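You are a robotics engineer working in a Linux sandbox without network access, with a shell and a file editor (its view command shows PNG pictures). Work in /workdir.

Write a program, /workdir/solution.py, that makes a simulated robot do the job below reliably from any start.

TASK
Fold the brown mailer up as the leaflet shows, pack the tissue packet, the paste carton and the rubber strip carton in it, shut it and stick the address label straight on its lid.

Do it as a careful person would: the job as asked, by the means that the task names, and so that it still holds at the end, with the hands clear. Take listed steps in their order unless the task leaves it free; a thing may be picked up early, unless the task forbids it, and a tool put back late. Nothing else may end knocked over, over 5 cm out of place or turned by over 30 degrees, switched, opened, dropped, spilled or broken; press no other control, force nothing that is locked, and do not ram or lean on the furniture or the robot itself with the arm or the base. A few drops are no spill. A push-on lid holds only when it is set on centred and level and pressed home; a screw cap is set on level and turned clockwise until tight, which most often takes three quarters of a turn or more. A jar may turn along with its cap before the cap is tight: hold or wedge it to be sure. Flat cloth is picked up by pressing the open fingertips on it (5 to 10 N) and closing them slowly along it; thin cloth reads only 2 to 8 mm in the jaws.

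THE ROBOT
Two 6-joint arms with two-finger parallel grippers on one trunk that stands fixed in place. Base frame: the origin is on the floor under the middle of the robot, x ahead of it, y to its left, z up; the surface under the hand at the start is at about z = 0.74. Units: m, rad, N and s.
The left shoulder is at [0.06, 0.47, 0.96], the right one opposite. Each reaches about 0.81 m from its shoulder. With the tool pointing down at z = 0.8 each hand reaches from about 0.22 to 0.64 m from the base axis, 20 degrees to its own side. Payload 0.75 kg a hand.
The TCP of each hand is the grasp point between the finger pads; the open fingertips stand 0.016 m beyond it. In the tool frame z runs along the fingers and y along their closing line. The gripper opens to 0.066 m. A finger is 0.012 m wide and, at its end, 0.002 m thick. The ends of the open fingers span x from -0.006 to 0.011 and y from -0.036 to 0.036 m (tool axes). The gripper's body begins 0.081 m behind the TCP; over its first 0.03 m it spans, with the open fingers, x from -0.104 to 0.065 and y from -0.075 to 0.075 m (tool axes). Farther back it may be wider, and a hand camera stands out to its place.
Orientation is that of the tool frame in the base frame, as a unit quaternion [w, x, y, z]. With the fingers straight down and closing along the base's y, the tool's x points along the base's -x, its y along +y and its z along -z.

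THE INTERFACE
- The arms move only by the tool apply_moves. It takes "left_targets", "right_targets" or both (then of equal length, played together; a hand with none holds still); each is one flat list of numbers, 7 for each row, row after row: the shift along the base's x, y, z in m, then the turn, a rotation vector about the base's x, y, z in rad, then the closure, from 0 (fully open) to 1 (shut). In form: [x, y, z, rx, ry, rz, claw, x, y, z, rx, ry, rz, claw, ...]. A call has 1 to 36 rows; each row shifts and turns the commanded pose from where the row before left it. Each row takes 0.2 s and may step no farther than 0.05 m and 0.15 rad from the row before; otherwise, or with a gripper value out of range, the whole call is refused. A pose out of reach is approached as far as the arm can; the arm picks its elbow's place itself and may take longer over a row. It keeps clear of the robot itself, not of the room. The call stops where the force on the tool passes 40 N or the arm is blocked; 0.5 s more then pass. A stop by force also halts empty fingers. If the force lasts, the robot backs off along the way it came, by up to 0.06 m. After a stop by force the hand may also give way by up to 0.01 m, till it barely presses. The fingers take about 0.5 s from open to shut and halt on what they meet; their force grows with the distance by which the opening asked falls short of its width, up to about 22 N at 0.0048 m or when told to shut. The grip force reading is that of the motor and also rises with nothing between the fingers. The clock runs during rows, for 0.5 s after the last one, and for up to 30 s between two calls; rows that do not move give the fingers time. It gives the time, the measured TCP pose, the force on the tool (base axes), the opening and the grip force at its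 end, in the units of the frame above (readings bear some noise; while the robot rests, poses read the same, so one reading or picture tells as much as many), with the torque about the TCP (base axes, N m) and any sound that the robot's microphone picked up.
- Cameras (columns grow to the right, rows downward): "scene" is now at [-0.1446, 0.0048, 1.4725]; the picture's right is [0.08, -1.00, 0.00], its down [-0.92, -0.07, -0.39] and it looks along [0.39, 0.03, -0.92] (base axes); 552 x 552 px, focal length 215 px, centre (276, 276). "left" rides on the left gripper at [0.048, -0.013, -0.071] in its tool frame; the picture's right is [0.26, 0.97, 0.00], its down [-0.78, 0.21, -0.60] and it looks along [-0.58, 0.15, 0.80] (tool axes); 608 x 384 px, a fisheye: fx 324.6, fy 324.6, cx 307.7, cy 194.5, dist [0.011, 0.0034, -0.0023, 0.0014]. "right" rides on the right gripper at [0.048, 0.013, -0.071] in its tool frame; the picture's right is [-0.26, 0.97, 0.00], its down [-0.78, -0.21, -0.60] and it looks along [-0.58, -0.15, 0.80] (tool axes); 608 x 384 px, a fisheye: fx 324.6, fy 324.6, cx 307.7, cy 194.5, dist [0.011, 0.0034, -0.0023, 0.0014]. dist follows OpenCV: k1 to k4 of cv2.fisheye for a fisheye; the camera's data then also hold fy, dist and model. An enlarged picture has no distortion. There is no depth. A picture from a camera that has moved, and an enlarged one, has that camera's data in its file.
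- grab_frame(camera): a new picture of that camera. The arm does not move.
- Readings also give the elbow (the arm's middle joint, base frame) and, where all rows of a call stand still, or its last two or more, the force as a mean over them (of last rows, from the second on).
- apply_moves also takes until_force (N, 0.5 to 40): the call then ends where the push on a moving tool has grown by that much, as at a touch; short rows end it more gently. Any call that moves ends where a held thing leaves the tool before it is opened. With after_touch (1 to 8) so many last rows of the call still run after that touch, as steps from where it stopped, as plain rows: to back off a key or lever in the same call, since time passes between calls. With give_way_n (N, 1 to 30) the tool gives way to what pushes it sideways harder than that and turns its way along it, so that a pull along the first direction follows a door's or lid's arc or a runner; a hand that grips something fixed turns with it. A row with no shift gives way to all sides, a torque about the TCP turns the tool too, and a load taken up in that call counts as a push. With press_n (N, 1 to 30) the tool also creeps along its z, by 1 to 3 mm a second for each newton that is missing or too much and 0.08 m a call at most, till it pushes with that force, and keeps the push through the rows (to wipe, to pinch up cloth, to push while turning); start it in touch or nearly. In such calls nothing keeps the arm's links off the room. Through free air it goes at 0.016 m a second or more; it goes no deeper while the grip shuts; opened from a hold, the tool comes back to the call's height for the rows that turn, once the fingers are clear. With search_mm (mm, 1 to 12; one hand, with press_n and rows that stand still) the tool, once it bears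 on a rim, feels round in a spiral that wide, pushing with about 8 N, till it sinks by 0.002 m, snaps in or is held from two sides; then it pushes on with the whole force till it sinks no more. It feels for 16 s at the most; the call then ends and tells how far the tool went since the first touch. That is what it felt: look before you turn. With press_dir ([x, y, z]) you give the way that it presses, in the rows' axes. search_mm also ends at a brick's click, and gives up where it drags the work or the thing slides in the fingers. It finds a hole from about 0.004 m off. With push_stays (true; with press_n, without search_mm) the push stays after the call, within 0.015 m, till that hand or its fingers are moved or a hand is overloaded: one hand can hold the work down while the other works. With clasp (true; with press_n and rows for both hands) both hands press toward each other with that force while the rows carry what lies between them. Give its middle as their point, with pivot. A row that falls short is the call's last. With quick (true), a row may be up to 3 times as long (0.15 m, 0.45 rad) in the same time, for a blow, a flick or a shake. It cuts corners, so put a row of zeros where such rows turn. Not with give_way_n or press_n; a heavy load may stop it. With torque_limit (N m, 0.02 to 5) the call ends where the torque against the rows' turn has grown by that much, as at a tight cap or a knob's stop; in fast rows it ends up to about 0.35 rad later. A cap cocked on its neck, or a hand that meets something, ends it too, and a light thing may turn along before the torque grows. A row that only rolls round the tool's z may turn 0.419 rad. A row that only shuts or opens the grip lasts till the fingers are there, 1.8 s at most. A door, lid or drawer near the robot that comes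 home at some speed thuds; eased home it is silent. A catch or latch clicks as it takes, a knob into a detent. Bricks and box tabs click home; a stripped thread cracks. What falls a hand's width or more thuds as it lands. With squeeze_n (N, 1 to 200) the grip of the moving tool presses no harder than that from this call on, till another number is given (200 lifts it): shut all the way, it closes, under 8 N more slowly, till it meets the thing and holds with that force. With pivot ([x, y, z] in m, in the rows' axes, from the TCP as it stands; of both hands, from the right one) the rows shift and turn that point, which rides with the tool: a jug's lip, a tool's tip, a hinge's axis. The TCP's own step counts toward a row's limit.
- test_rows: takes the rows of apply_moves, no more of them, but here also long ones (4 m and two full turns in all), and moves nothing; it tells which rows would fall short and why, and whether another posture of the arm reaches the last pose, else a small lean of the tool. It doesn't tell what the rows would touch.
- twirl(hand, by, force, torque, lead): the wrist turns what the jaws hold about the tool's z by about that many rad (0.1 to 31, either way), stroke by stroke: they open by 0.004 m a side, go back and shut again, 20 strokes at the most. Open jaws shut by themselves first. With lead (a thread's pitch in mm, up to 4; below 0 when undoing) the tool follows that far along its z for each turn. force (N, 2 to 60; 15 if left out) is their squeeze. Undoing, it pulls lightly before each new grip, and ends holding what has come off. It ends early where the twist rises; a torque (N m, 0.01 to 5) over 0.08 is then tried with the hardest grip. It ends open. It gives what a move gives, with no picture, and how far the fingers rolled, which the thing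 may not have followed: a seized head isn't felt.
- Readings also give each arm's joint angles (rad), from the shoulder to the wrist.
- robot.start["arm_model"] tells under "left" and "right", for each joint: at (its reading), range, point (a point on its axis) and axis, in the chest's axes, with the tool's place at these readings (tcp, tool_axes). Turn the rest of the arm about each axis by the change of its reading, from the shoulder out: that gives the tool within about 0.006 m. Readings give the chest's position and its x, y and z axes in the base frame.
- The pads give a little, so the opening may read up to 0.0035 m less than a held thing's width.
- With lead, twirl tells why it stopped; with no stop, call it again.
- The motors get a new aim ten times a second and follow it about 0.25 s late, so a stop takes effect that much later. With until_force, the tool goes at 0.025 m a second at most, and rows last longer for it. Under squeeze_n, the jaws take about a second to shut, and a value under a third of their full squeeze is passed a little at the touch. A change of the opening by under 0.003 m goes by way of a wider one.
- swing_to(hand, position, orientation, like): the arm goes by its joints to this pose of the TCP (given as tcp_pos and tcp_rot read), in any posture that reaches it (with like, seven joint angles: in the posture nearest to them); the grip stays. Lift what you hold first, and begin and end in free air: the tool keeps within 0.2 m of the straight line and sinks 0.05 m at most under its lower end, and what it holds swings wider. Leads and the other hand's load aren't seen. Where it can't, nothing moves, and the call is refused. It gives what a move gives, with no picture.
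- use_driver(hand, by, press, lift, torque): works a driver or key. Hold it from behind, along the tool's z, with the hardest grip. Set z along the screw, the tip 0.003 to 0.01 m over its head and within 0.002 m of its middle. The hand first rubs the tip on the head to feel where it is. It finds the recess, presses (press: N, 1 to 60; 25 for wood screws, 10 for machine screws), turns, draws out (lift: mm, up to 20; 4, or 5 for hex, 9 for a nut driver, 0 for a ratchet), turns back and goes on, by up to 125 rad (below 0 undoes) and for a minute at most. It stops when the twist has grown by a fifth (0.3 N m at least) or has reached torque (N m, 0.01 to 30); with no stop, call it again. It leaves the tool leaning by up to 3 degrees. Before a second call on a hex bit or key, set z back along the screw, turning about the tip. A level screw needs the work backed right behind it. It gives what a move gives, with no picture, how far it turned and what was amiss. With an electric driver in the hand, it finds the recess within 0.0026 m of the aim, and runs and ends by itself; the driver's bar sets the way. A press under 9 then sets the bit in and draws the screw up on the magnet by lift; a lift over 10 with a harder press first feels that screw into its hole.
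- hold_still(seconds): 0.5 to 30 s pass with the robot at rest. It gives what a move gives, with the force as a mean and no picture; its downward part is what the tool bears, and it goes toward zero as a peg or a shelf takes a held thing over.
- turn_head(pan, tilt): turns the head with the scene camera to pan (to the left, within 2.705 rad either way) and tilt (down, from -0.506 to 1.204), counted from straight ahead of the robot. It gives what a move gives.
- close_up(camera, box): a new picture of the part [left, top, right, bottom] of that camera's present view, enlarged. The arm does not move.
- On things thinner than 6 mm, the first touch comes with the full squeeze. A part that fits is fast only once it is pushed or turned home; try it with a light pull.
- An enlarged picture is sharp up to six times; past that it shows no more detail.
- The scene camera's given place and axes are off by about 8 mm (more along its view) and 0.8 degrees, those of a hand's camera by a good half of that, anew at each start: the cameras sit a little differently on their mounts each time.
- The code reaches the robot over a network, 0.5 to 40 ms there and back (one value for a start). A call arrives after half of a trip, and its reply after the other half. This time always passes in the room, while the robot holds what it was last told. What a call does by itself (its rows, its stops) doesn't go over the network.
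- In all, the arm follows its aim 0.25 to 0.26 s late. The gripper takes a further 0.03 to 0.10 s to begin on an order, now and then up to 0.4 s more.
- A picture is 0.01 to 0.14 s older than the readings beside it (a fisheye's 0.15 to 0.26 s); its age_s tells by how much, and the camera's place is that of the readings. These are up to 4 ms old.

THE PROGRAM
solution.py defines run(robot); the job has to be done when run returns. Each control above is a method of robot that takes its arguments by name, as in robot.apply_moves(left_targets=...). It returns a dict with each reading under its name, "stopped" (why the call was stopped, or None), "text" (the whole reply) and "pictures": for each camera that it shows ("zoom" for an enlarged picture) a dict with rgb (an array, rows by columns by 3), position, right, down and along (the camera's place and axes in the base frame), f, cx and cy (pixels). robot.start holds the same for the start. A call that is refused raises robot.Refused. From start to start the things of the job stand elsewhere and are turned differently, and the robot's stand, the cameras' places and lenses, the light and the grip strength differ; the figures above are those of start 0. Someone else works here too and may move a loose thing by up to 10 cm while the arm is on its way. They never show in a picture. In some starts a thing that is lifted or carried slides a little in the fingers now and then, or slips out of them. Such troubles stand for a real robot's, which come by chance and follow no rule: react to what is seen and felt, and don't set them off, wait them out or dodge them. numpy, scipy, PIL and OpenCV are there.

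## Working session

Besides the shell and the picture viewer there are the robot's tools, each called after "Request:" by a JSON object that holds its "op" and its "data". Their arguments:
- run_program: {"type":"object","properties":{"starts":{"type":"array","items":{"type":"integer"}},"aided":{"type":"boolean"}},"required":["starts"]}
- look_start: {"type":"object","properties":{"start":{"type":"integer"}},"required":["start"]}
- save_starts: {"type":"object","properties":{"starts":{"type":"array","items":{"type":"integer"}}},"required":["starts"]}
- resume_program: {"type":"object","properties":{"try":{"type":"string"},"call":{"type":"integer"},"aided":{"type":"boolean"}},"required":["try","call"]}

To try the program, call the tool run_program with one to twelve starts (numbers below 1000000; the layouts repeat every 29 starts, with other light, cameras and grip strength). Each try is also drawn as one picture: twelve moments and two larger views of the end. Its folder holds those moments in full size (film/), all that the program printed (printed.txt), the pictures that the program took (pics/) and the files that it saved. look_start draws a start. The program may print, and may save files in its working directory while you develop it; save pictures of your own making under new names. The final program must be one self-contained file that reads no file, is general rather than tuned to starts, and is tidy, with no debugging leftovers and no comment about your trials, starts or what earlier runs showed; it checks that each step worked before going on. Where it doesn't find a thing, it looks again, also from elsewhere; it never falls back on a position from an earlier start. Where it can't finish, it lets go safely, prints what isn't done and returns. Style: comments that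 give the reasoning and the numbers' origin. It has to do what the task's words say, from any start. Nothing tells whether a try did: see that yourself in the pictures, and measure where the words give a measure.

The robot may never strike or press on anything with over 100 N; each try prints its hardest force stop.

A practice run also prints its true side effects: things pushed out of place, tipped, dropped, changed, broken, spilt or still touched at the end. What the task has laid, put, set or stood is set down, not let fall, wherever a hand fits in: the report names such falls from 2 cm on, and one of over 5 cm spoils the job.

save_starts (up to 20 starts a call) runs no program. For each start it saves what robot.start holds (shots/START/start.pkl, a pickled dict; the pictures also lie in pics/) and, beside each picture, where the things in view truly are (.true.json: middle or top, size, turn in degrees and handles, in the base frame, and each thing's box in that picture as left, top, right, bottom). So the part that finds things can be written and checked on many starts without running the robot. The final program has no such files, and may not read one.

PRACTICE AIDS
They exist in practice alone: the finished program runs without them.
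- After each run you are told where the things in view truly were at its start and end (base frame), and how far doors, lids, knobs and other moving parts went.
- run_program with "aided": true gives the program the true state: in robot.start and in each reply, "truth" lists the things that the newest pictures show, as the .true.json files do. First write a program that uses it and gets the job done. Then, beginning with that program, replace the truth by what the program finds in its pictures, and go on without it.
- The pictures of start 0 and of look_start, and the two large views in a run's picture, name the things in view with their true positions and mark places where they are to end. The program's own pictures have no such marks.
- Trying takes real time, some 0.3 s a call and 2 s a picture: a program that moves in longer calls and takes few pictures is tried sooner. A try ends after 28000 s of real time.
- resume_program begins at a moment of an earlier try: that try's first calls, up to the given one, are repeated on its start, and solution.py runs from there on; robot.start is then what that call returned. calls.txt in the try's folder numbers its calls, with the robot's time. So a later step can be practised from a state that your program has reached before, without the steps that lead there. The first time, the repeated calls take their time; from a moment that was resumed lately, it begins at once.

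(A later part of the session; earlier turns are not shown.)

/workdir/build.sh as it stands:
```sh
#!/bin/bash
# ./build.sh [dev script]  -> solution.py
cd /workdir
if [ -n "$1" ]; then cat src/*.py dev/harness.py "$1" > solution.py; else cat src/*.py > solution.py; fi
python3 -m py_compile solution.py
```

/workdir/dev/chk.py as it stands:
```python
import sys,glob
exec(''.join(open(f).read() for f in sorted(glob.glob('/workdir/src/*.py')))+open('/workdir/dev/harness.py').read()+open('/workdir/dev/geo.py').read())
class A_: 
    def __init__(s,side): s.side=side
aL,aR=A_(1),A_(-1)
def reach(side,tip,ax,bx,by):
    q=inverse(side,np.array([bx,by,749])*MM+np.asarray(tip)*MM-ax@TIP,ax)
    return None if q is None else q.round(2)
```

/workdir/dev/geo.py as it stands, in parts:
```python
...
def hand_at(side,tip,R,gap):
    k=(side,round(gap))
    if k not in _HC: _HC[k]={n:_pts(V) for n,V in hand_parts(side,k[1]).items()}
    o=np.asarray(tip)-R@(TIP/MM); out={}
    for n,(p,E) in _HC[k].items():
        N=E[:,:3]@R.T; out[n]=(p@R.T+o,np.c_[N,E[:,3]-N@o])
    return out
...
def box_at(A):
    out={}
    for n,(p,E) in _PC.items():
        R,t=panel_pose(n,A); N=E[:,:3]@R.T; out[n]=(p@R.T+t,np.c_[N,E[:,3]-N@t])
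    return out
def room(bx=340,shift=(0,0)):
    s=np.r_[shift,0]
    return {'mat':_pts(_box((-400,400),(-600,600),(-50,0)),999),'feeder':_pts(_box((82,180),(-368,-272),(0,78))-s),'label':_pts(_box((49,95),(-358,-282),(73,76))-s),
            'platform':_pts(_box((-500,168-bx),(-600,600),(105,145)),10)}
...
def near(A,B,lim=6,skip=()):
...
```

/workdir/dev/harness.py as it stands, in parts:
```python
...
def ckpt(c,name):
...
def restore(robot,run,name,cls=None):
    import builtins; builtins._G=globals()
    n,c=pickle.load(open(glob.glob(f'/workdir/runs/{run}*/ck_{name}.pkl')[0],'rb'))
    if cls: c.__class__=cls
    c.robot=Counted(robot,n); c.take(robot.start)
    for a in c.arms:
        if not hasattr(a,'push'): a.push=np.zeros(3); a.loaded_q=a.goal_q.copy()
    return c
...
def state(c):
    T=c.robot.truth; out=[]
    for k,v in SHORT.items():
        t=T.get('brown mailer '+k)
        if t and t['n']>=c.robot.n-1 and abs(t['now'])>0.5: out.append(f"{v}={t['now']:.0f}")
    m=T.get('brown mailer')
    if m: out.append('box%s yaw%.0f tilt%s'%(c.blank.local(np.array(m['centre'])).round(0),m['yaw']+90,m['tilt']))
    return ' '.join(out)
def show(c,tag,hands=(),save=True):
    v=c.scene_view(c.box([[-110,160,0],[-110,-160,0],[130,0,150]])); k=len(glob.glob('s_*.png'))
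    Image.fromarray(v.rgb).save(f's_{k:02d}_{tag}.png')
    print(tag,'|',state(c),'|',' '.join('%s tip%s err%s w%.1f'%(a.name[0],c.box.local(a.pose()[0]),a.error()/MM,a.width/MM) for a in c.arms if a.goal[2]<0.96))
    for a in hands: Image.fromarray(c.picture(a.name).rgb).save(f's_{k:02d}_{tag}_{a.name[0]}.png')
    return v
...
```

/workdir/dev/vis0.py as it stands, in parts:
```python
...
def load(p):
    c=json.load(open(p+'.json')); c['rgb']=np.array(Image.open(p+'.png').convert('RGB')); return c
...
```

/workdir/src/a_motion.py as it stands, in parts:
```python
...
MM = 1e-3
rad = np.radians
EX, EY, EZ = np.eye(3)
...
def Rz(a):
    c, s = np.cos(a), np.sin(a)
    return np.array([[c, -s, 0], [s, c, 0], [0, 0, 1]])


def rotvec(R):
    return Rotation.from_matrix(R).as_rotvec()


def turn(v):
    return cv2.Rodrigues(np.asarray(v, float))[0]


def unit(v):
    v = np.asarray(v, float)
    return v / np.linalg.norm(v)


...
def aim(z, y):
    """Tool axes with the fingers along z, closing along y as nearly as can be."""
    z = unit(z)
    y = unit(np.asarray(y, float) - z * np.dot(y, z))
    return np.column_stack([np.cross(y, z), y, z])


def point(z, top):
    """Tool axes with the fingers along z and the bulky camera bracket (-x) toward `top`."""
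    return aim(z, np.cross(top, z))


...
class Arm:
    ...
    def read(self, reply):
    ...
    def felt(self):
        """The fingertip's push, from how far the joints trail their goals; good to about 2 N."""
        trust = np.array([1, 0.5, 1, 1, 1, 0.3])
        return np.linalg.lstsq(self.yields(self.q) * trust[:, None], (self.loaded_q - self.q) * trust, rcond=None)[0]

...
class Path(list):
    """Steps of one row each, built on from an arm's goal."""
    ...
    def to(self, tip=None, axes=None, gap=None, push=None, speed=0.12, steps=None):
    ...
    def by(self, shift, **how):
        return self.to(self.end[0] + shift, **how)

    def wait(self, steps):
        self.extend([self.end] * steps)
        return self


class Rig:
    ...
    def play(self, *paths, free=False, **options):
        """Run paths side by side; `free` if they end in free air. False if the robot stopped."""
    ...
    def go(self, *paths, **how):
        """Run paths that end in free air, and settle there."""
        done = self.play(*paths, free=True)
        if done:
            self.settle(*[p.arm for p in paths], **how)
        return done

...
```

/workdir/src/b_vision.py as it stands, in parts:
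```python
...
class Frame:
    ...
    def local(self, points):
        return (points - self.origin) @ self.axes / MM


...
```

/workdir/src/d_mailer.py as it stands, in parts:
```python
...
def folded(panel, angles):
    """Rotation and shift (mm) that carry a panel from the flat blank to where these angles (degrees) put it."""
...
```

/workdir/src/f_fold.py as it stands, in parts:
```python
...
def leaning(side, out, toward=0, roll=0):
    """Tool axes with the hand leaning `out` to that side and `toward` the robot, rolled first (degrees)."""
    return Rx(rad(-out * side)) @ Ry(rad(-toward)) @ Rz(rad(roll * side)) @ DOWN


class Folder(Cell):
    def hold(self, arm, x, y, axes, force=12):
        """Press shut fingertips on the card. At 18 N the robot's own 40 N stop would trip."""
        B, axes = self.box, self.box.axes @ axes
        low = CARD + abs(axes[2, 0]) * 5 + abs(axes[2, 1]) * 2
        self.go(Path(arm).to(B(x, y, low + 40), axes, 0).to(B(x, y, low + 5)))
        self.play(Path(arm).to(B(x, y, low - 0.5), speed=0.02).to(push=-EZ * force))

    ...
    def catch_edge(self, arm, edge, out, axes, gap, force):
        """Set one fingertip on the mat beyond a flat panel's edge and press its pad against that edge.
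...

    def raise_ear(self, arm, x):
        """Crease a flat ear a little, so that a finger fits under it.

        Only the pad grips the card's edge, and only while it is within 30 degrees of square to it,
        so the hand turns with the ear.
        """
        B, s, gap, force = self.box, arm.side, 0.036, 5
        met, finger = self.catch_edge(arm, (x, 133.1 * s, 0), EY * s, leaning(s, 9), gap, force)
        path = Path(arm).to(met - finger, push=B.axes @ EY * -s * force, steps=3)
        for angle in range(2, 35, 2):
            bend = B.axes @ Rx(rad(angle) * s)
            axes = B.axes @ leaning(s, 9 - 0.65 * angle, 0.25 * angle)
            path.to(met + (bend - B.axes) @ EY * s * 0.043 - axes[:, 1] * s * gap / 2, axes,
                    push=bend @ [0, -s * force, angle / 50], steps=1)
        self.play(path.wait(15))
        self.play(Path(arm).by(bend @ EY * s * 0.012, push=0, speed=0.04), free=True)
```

Request:
{"op": "resume_program", "data": {"try": "008_start13", "call": 34, "aided": true}}

```text
start 13: the program crashed; ended at 120 s after 42 calls; force stops 0; side effects: parcel is still touched; parcel left back ear is still touched; picture: runs/030_start13/film.png
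truly, at the start (base frame, m): brown mailer middle [0.341, -0.026, 0.75], turned -90.0 degrees; tissue packet middle [0.413, 0.273, 0.757], turned 120.0 degrees; brown mailer inside top [0.345, -0.026, 0.752], turned -90.0 degrees; paste carton middle [0.302, 0.379, 0.758], turned -155.0 degrees; rubber strip carton middle [0.531, 0.151, 0.757], turned -98.0 degrees; address label middle [0.411, -0.346, 0.824], turned -90.0 degrees; brown mailer right outer wall middle [0.34, -0.148, 0.75], turned to 0.0 degrees (shut 90.0, open 0.0); brown mailer right back ear middle [0.415, -0.137, 0.75], turned to 0.0 degrees (shut 90.0, open 0.0); brown mailer right wall top middle [0.339, -0.181, 0.75], turned to -0.0 degrees (shut 90.0, open 0.0); brown mailer right front ear middle [0.265, -0.136, 0.75], turned to -0.0 degrees (shut 90.0, open 0.0); brown mailer back wall middle [0.417, -0.026, 0.75], turned to -0.0 degrees (shut 90.0, open 0.0); brown mailer front wall middle [0.264, -0.025, 0.75], turned to 0.0 degrees (shut 90.0, open 0.0); packing board middle [0.413, -0.026, 0.744], turned -90.0 degrees; brown mailer right inner wall middle [0.339, -0.212, 0.75], turned to -0.0 degrees (shut 90.0, open 0.0); brown mailer left inner wall middle [0.342, 0.16, 0.75], turned to -0.0 degrees (shut 90.0, open 0.0); brown mailer left wall top middle [0.342, 0.129, 0.75], turned to -0.0 degrees (shut 90.0, open 0.0)
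truly, at the end (base frame, m): brown mailer middle [0.341, -0.026, 0.75], turned -91.0 degrees; tissue packet middle [0.417, 0.274, 0.757], turned 116.0 degrees; brown mailer inside top [0.345, -0.026, 0.752], turned -91.0 degrees; paste carton middle [0.302, 0.379, 0.758], turned -155.0 degrees; rubber strip carton middle [0.531, 0.151, 0.757], turned -98.0 degrees; address label middle [0.411, -0.347, 0.824], turned -90.0 degrees; brown mailer left back ear middle [0.414, 0.057, 0.774], turned to 107.5 degrees (shut 90.0, open 0.0); packing board middle [0.413, -0.027, 0.744], turned -90.0 degrees; brown mailer left outer wall middle [0.343, 0.097, 0.75], turned to 0.0 degrees (shut 90.0, open 0.0); brown mailer back wall middle [0.417, -0.027, 0.755], turned to 8.3 degrees (shut 90.0, open 0.0); brown mailer left wall top middle [0.343, 0.129, 0.751], turned to -0.0 degrees (shut 90.0, open 0.0); brown mailer front wall middle [0.265, -0.025, 0.75], turned to 0.0 degrees (shut 90.0, open 0.0); brown mailer left front ear middle [0.268, 0.086, 0.751], turned to 0.0 degrees (shut 90.0, open 0.0); brown mailer right outer wall middle [0.339, -0.148, 0.75], turned to 0.0 degrees (shut 90.0, open 0.0); brown mailer left inner wall middle [0.344, 0.16, 0.751], turned to -0.0 degrees (shut 90.0, open 0.0); brown mailer right back ear middle [0.414, -0.138, 0.754], turned to 0.0 degrees (shut 90.0, open 0.0)
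truly, parts that move: brown mailer right outer wall turns from 90 (shut) to 0 (open) degrees: 0 at the start, 0 to 0 on the way, 0 at the end; brown mailer right back ear turns from 90 (shut) to 0 (open) degrees: 0 at the start, 0 to 0 on the way, 0 at the end; brown mailer right wall top turns from 90 (shut) to 0 (open) degrees: -0 at the start, -0 to -0 on the way, -0 at the end; brown mailer right front ear turns from 90 (shut) to 0 (open) degrees: -0 at the start, -0 to -0 on the way, 0 at the end; brown mailer back wall turns from 90 (shut) to 0 (open) degrees: -0 at the start, -0 to 23.5 on the way, 8.3 at the end; brown mailer front wall turns from 90 (shut) to 0 (open) degrees: 0 at the start, 0 to 0 on the way, 0 at the end; brown mailer right inner wall turns from 90 (shut) to 0 (open) degrees: -0 at the start, -0 to -0 on the way, -0 at the end; brown mailer left inner wall turns from 90 (shut) to 0 (open) degrees: -0 at the start, -0 to -0 on the way, -0 at the end
lbe=14 box[-3.  5.  1.] yaw-1 tilt0
mat [ 83.2 142.    2.6] [-0.1 -0.2 -2.6]
125 [ 81.7 122.5   1.4] [-1.6  2.3 -0. ] lbe=14 box[-3.  5.  1.] yaw-1 tilt0
110 [ 82.  109.4   1.3] [-0.9  0.2 -1.4] lbe=18 box[-3.  5.  1.] yaw-1 tilt0
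97 [82.  97.6  1.2] [-0.4 -1.2 -2.3] lbe=25 box[-3.  5.  1.] yaw-1 tilt0
CKPT fork call 59 t=94.9
5 [82.5 96.4  1.4] F [-0.6  0.4  1.3] B=1 lbe=26 box[-3.  5.  1.] yaw-1 tilt0
15 [82.6 96.1  4.9] F [-0.7 -0.5  3.8] B=6 lbe=31 box[-3.  5.  1.] yaw-1 tilt0
25 [82.8 95.5  6.3] F [ 0.5 -6.1  3.7] B=9 lbe=33 box[-3.  5.  1.] yaw-1 tilt0
35 [83.1 95.1  7.7] F [ 0.5 -5.6  6.8] B=13 lbe=35 box[-3.  5.  1.] yaw-1 tilt0
35 | B=13 lbe=35 box[-3.  5.  1.] yaw-1 tilt0 | l tip[66.1 80.9 29.8] err[ -5.5 -11.4  12.4] w62.6 r tip[21.9 -5.4  6.1] err[ 0.1  0.4 -0.4] w0.2
45 [80.5 94.9 14.5] F [ 0.7 -4.6  7.6] B=24 lbe=50 box[-3.  5.  1.] yaw-1 tilt0
55 [66.4 80.6 33.1] F [0.3 3.2 4.3] B=9 lbe=110 box[-3.  5.  1.] yaw-1 tilt0
65 [61.3 80.7 35.3] F [1.6 8.  8.5] B=8 lbe=109 box[-3.  5.  1.] yaw-1 tilt0
75 [55.3 81.3 37.5] F [1.3 2.5 4. ] B=8 lbe=108 box[-3.  5.  1.] yaw-1 tilt0
Traceback (most recent call last):
  File "solution.py", line 845, in run
    c.play(Path(L).to(B(Rw@[X+5*k,y,0]+t)-fing(ax,g),ax,push=B.axes@Rw@EZ*min(3,a/8),steps=2))
    ~~~~~~^^^^^^^^^^^^^^^^^^^^^^^^^^^^^^^^^^^^^^^^^^^^^^^^^^^^^^^^^^^^^^^^^^^^^^^^^^^^^^^^^^^^
  File "solution.py", line 283, in play
    rows = path.arm.rows(path[k:k + 33])
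  File "solution.py", line 215, in rows
    raise Failed(f"the {self.name} hand can't reach {np.round(tip, 3)}")
<run_path>.Failed: the left hand can't reach [0.4 0.  0.8]
```

```bash
cd /workdir
cat > /tmp/p1.py <<'EOF'
exec(open('/workdir/dev/chk.py').read())
def pose(a):
    Rw,t=folded('back',{'back':a})
    el=np.interp(a,[0,20,70,150],[44,42,30,30]); roll=np.interp(a,[0,110,150],[0,110,122]); g=np.interp(a,[0,90,130],[60,56,36])
    ax=leaning(1,90-el)@Rz(rad(roll))
    p=Rw@[128,70,0]+t
    return p-ax[:,1]*g/2,ax,g
def H(x,y,az,p):
    return np.array([x,y,7]),point([np.cos(rad(p))*np.sin(rad(az)),np.cos(rad(p))*np.cos(rad(az)),-np.sin(rad(p))],EZ)
for a in(0,20,40,60,80,100,120,135,150):
    tip,ax,g=pose(a); bx=box_at({'B':a,'lw':25})
    h=hand_at(1,tip,ax,g)
    print(a,(-ax[:,0]).round(2),near(h,bx,8),'|',near(h,room(),20),'|',reach(1,tip,ax,341,-26),reach(1,tip,ax,398,-117) is not None,reach(1,tip,ax,244,85) is not None)
for hp in((22,-5,45,45),(-30,-70,45,35),(-35,-80,45,35),(-30,-72,60,35),(-35,-78,30,33)):
    tip,ax=H(*hp); h=hand_at(-1,tip,ax,0)
    print(hp,[ (a,near(h,{k:v for k,v in box_at({'B':a}).items() if k not in('floor','F')},3)) for a in(95,105,125,150)],near(h,room(),8),'|',near(h,room(244),8))
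EOF
python3 /tmp/p1.py
```

```text
0 [ 1. -0. -0.] f+/lw:-2 f+/Lid:-1 | f+/mat:-1 | [-0.6  0.9  1.4 -1.1  0.7  0.2] False True
20 [ 0.9 -0.2  0.2] f+/lw:-6 f+/Lid:-1 |  | [-0.6  0.8  1.5 -1.2  0.7  0.6] True True
40 [ 0.8 -0.4  0.5] f+/lw:-7 f+/Lid:-3 |  | [-0.6  0.7  1.6 -1.4  0.7  1.1] True True
60 [ 0.5 -0.5  0.7] f+/Lid:-3 f+/lw:-3 |  | [-0.6  0.6  1.8 -1.6  0.8  1.7] True True
80 [ 0.2 -0.5  0.8] f+/Lid:0 f+/lw:0 |  | [-0.7  0.6  1.9 -1.7  0.8  2.2] True True
100 [-0.2 -0.5  0.8] f+/Lid:0 f+/lw:2 |  | [-0.7  0.6  2.  -1.8  0.8  2.6] True True
120 [-0.4 -0.5  0.8] f+/Lid:0 f+/lw:3 f-/lw:4 |  | [-0.7  0.6  2.1 -1.9  0.8  3. ] True True
135 [-0.5 -0.4  0.8] f-/lw:-9 f+/Lid:-1 f+/lw:3 |  | [-0.8  0.6  2.1 -2.   0.8  3.1] True True
150 [-0.5 -0.4  0.7] f-/lw:-8 f+/Lid:-1 f+/lw:2 |  | [-0.8  0.6  2.1 -2.1  0.8 -3. ] True True
(22, -5, 45, 45) [(95, 'd405/Tk:-1 rail/rw:-1'), (105, 'd405/Tk:-13 rail/rw:-5 rail/Lid:-4 d405/Lid:-2 plate/Lid:-1 plate/rw:-1'), (125, 'motor/Lid:-19 motor/Tk:-11 rail/rw:-11 rail/Lid:-10 f-/Lid:-9 f-/B:-8 wrist/Tk:-8 motor/rw:-5 f+/Lid:-3 wrist/Lid:-3 plate/Lid:-1 plate/rw:-1 wrist/rw:-1 d405/Tk:2 f+/B:2'), (150, 'f+/Lid:-9 rail/Lid:-7 rail/Tk:-7 f+/B:-6 f-/B:-5 f-/Lid:-4 eye/Lid:-1 plate/Lid:-1 plate/Tk:-1')] f+/mat:4 f-/mat:4 | wrist/platform:-22 rail/platform:1 f+/mat:4 f-/mat:4 motor/platform:6 plate/platform:7
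(-30, -70, 45, 35) [(95, ''), (105, ''), (125, ''), (150, 'f-/rw:-7 f+/rw:-5 f+/Lid:-2')] wrist/platform:-19 f+/mat:3 f-/mat:3 | d405/platform:-20 wrist/platform:-20 motor/platform:-19 plate/platform:1 f+/mat:3 f-/mat:3
(-35, -80, 45, 35) [(95, ''), (105, ''), (125, ''), (150, 'f-/rw:-9 f+/rw:-3')] wrist/platform:-19 f+/mat:3 f-/mat:3 | d405/platform:-20 wrist/platform:-20 motor/platform:-19 plate/platform:1 f+/mat:3 f-/mat:3
(-30, -72, 60, 35) [(95, ''), (105, ''), (125, 'd405/Tk:0'), (150, 'f-/rw:-9 f+/Lid:-4 f+/rw:-4 plate/Tk:-1 f+/Tk:0')] wrist/platform:-21 f+/mat:3 f-/mat:3 | d405/platform:-20 wrist/platform:-20 motor/platform:-19 plate/platform:1 f+/mat:3 f-/mat:3
(-35, -78, 30, 33) [(95, ''), (105, ''), (125, ''), (150, 'f-/rw:-10 f+/rw:-5')] wrist/platform:2 f+/mat:3 f-/mat:3 | d405/platform:-20 wrist/platform:-20 motor/platform:-17 f+/mat:3 f-/mat:3 plate/platform:3
```

```bash
cd /workdir && python3 - <<'EOF'
import json,glob
import numpy as np
for s in range(29):
    T={}
    for f in glob.glob(f'shots/{s}/pics/*.true.json'):
        for t in json.load(open(f))['things']: T[t['name']]=t
    m=T.get('brown mailer')
    c=np.array(m['centre']) if m else None
    o=' '.join('%s(%d,%d,%d)'%(n[0],*((np.array(T[n]['centre'])-c)[:2]*1e3),T[n]['yaw']) for n in('tissue packet','paste carton','rubber strip carton','address label') if n in T and m)
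    print(s,None if c is None else c[:2],o)
EOF
```

```text
0 [0.244 0.014] t(221,339,-59) p(189,227,9) r(124,404,106) a(70,-320,-90)
1 [ 0.341 -0.078] t(94,331,22) p(123,195,-34) r(219,332,76) a(74,-319,-89)
2 [ 0.398 -0.025] t(239,337,42) p(134,365,124) r(5,357,-1) a(71,-319,-90)
3 [0.348 0.025] t(105,238,4) p(79,363,147) r(-25,276,105) a(73,-320,-90)
4 [ 0.34  -0.071] t(200,322,44) p(166,215,-14) r(-22,382,48) a(66,-321,-91)
5 [ 0.337 -0.053] t(17,353,-66) p(-5,263,1) r(224,351,-103) a(72,-320,-90)
6 [ 0.385 -0.028] t(160,211,180) p(-31,306,120) r(5,392,-22) a(68,-320,-91)
7 [ 0.282 -0.014] t(160,244,-15) p(94,378,138) r(58,264,94) a(71,-320,-90)
8 [0.386 0.007] t(179,276,43) p(-24,383,-48) r(-66,254,66) a(74,-320,-90)
9 [ 0.398 -0.025] t(207,388,77) p(19,277,-56) r(-95,281,-172) a(71,-319,-90)
10 [0.34  0.085] t(158,252,123) p(-34,388,6) r(69,295,12) a(69,-320,-90)
11 [0.383 0.026] t(159,424,-112) p(195,285,-102) r(0,398,90) a(75,-319,-89)
12 [ 0.398 -0.025] t(179,322,11) p(49,420,84) r(139,228,20) a(72,-319,-90)
13 [ 0.341 -0.026] t(71,299,120) p(-39,405,-155) r(190,177,-98) a(69,-319,-90)
14 [ 0.391 -0.117] t(168,395,71) p(36,420,-174) r(50,357,36) a(70,-320,-90)
15 [ 0.386 -0.11 ] t(189,323,97) p(-66,240,-178) r(27,313,-75) a(75,-320,-90)
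16 [ 0.383 -0.099] t(219,205,106) p(188,321,50) r(-68,327,-164) a(74,-319,-90)
17 [ 0.289 -0.071] t(207,318,-124) p(51,395,-169) r(-3,277,-138) a(74,-320,-90)
18 [0.298 0.025] t(64,409,128) p(188,177,145) r(105,185,-101) a(72,-320,-90)
19 [ 0.337 -0.043] t(139,419,-168) p(-9,308,-174) r(195,202,165) a(76,-319,-89)
20 [0.345 0.038] t(197,248,82) p(185,367,-179) r(-36,365,-24) a(72,-319,-90)
21 [ 0.345 -0.03 ] t(139,429,36) p(5,403,174) r(195,221,76) a(75,-319,-90)
22 [ 0.398 -0.025] t(-54,324,-121) p(190,392,-53) r(200,199,-54) a(71,-319,-90)
23 [0.395 0.035] t(125,383,-74) p(225,160,-72) r(-85,260,-99) a(71,-319,-90)
24 [0.334 0.036] t(182,309,29) p(134,401,-35) r(-26,366,-66) a(73,-318,-90)
25 [ 0.337 -0.049] t(147,209,96) p(39,404,49) r(-41,395,175) a(66,-321,-91)
26 [ 0.298 -0.025] t(181,354,-66) p(7,414,112) r(212,203,-19) a(72,-319,-90)
27 [0.389 0.076] t(214,312,16) p(-42,272,10) r(-34,356,22) a(75,-319,-90)
28 [0.336 0.067] t(204,320,-78) p(-12,287,-11) r(131,225,-129) a(68,-321,-91)
```

```bash
cd /workdir && python3 - <<'EOF'
s=open('src/f_fold.py').read()
s=s[:s.index('    def raise_ear')]
s+='''    def crease_flat_panel(self, arm, panel, edge, out, top, follow, force=5.5, gap=0.034, lean=9):
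        """Bend a flat side panel up by its edge to `top` degrees, so that a finger fits under it afterward.

        Only the pad grips the card's edge, and only while it is within 30 degrees of square to it,
        so the hand turns by `follow` of the panel's angle.
        """
        B, out = self.box, unit([*out, 0])
        axes = max((aim(-EZ - out * np.tan(rad(lean)), out * k) for k in (1, -1)), key=lambda R: -R[1, 0] * arm.side - R[0, 0])
        met, finger = self.catch_edge(arm, (*edge, 0), out, axes, gap, force)
        path = Path(arm).to(met - finger, push=B.axes @ out * -force, steps=3)
        for angle in np.linspace(0, top, 19)[1:]:
            R, t = folded(panel, {panel: angle})
            spin = B.axes @ turn(rotvec(R) * follow) @ B.axes.T
            path.to(met + B.axes @ (R @ [*edge, 0] + t - [*edge, 0]) * MM - spin @ finger, spin @ B.axes @ axes,
                    push=B.axes @ R @ (EZ * min(angle / 15, 1.5) - out * force), steps=1)
        self.play(path.wait(12))
        self.play(Path(arm).by(B.axes @ R @ out * 0.012, push=0, speed=0.04), free=True)
'''
open('src/f_fold.py','w').write(s)
EOF
cat > dev/e4.py <<'EOF'
def side_on(s,az,p):
    return point([np.cos(rad(p))*np.sin(rad(az)),-s*np.cos(rad(p))*np.cos(rad(az)),-np.sin(rad(p))],EZ)
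def run(robot):
    c=restore(robot,'008','cal',Folder); L,R=c.left,c.right; B=c.box
    a,h=R,L; s=a.side
    c.hold(h,20,0,side_on(-s,45,45),11)
    c.crease_flat_panel(a,a.name+' wing',(126.5,115*s),(-0.68,0.73*s),38,0.35); print(state(c))
    g=0.06; X=132
    fing=lambda ax,g: ax[:,1]*g/2*s
    ax=B.axes@leaning(s,47)
    c.go(Path(a).by([0,0,0.02]).to(B(X,142*s,30)-fing(ax,g),ax,g).to(B(X,135*s,8)-fing(ax,g)))
    c.play(Path(a).to(B(X,135*s,0),speed=0.015,steps=0).to(push=-EZ*3) if False else Path(a).to(B(X,135*s,0)-fing(ax,g),speed=0.015).to(push=-EZ*3))
    P=lambda: B.local(a.pose()[0]+fing(a.pose()[1],a.width))
    z0=P()[2]; print('mat',P(),a.felt())
    for y in(110,90,70):
        c.play(Path(a).to(B(X,y*s,z0)-fing(ax,g),push=-EZ*2-EY*1.5*s,speed=0.02)); print(y,P(),a.felt(),state(c))
    show(c,'in')
    ckpt(c,'fork')
    for b in range(5,101,5):
        Rw,t=folded('back',{'back':b})
        ax=B.axes@leaning(s,90-np.interp(b,[0,20,70],[43,42,30]))@Rz(rad(b*s))
        c.play(Path(a).to(B(Rw@[X-4*b/100,70*s,0]+t)-fing(ax,g),ax,push=B.axes@Rw@EZ*min(3,b/8),steps=2))
        if b%10==0: print(b,P(),'F',(B.axes@Rw).T@a.felt(),state(c))
        if b in(40,100): show(c,str(b))
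    ckpt(c,'up')
EOF
./build.sh dev/e4.py
```

```text
(no output)
```

Request:
{"op": "resume_program", "data": {"try": "008_start13", "call": 34, "aided": true}}

```text
start 13: the program ran to its end; ended at 88 s after 19 calls; force stops 1, the hardest at 40 N; side effects: parcel board is still touched; picture: runs/031_start13/film.png
truly, at the start (base frame, m): brown mailer middle [0.341, -0.026, 0.75], turned -90.0 degrees; tissue packet middle [0.413, 0.273, 0.757], turned 120.0 degrees; brown mailer inside top [0.345, -0.026, 0.752], turned -90.0 degrees; paste carton middle [0.302, 0.379, 0.758], turned -155.0 degrees; rubber strip carton middle [0.531, 0.151, 0.757], turned -98.0 degrees; address label middle [0.411, -0.346, 0.824], turned -90.0 degrees; brown mailer right outer wall middle [0.34, -0.148, 0.75], turned to 0.0 degrees (shut 90.0, open 0.0); brown mailer right back ear middle [0.415, -0.137, 0.75], turned to 0.0 degrees (shut 90.0, open 0.0); brown mailer right wall top middle [0.339, -0.181, 0.75], turned to -0.0 degrees (shut 90.0, open 0.0); brown mailer right front ear middle [0.265, -0.136, 0.75], turned to -0.0 degrees (shut 90.0, open 0.0); brown mailer back wall middle [0.417, -0.026, 0.75], turned to -0.0 degrees (shut 90.0, open 0.0); brown mailer front wall middle [0.264, -0.025, 0.75], turned to 0.0 degrees (shut 90.0, open 0.0); packing board middle [0.413, -0.026, 0.744], turned -90.0 degrees; brown mailer right inner wall middle [0.339, -0.212, 0.75], turned to -0.0 degrees (shut 90.0, open 0.0); brown mailer left inner wall middle [0.342, 0.16, 0.75], turned to -0.0 degrees (shut 90.0, open 0.0); brown mailer left wall top middle [0.342, 0.129, 0.75], turned to -0.0 degrees (shut 90.0, open 0.0)
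truly, at the end (base frame, m): brown mailer middle [0.343, -0.025, 0.751], turned -89.0 degrees; tissue packet middle [0.413, 0.273, 0.757], turned 120.0 degrees; brown mailer inside top [0.347, -0.025, 0.752], turned -89.0 degrees; paste carton middle [0.302, 0.379, 0.758], turned -155.0 degrees; rubber strip carton middle [0.531, 0.151, 0.757], turned -98.0 degrees; address label middle [0.411, -0.347, 0.824], turned -90.0 degrees; brown mailer right lid wing middle [0.496, -0.125, 0.751], turned to 0.2 degrees (shut 90.0, open 0.0); brown mailer right back ear middle [0.42, -0.134, 0.751], turned to 0.1 degrees (shut 90.0, open 0.0); packing board middle [0.413, -0.027, 0.744], turned -90.0 degrees; brown mailer back wall middle [0.419, -0.024, 0.751], turned to 0.1 degrees (shut 90.0, open 0.0); brown mailer front wall middle [0.266, -0.027, 0.751], turned to 0.5 degrees (shut 90.0, open 0.0); brown mailer lid middle [0.494, -0.022, 0.751], turned to -0.0 degrees (shut 90.0, open 0.0); brown mailer left outer wall middle [0.34, 0.097, 0.751], turned to 0.3 degrees (shut 90.0, open 0.0); brown mailer left back ear middle [0.415, 0.087, 0.751], turned to 0.2 degrees (shut 90.0, open 0.0); brown mailer right outer wall middle [0.345, -0.148, 0.751], turned to 0.1 degrees (shut 90.0, open 0.0); brown mailer right wall top middle [0.346, -0.18, 0.751], turned to -0.0 degrees (shut 90.0, open 0.0)
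truly, parts that move: brown mailer right outer wall turns from 90 (shut) to 0 (open) degrees: 0 at the start, 0 to 0.1 on the way, 0.1 at the end; brown mailer right back ear turns from 90 (shut) to 0 (open) degrees: 0 at the start, 0 to 0.1 on the way, 0.1 at the end; brown mailer right wall top turns from 90 (shut) to 0 (open) degrees: -0 at the start, -0 to -0 on the way, -0 at the end; brown mailer right front ear turns from 90 (shut) to 0 (open) degrees: -0 at the start, -0 to -0 on the way, 0 at the end; brown mailer back wall turns from 90 (shut) to 0 (open) degrees: -0 at the start, -0 to 0.1 on the way, 0.1 at the end; brown mailer front wall turns from 90 (shut) to 0 (open) degrees: 0 at the start, 0 to 0.5 on the way, 0.5 at the end; brown mailer right inner wall turns from 90 (shut) to 0 (open) degrees: -0 at the start, -0 to -0 on the way, -0 at the end; brown mailer left inner wall turns from 90 (shut) to 0 (open) degrees: -0 at the start, -0 to -0 on the way, -0 at the end
rw=1 box[-3.  5.  1.] yaw0 tilt0
mat [ 131.7 -135.7    0.9] [ 0.7  1.3 -2.6]
   STOP call 53 stopped in row 9 (left hand): the force on the tool passed its limit at 40 N (the readings are from after the
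```

```bash
cd /workdir; ls runs | tail -5; wc -l src/*.py dev/*.py
```

```text
027_start13
028_start13
029_start13
030_start13
031_start13
  317 src/a_motion.py
  183 src/b_vision.py
  164 src/c_calib.py
   42 src/d_mailer.py
   55 src/f_fold.py
    8 dev/chk.py
   23 dev/e1.py
   18 dev/e2.py
   16 dev/e3.py
   25 dev/e4.py
   67 dev/geo.py
   66 dev/harness.py
   33 dev/kin0.py
   61 dev/vis0.py
 1078 total
```

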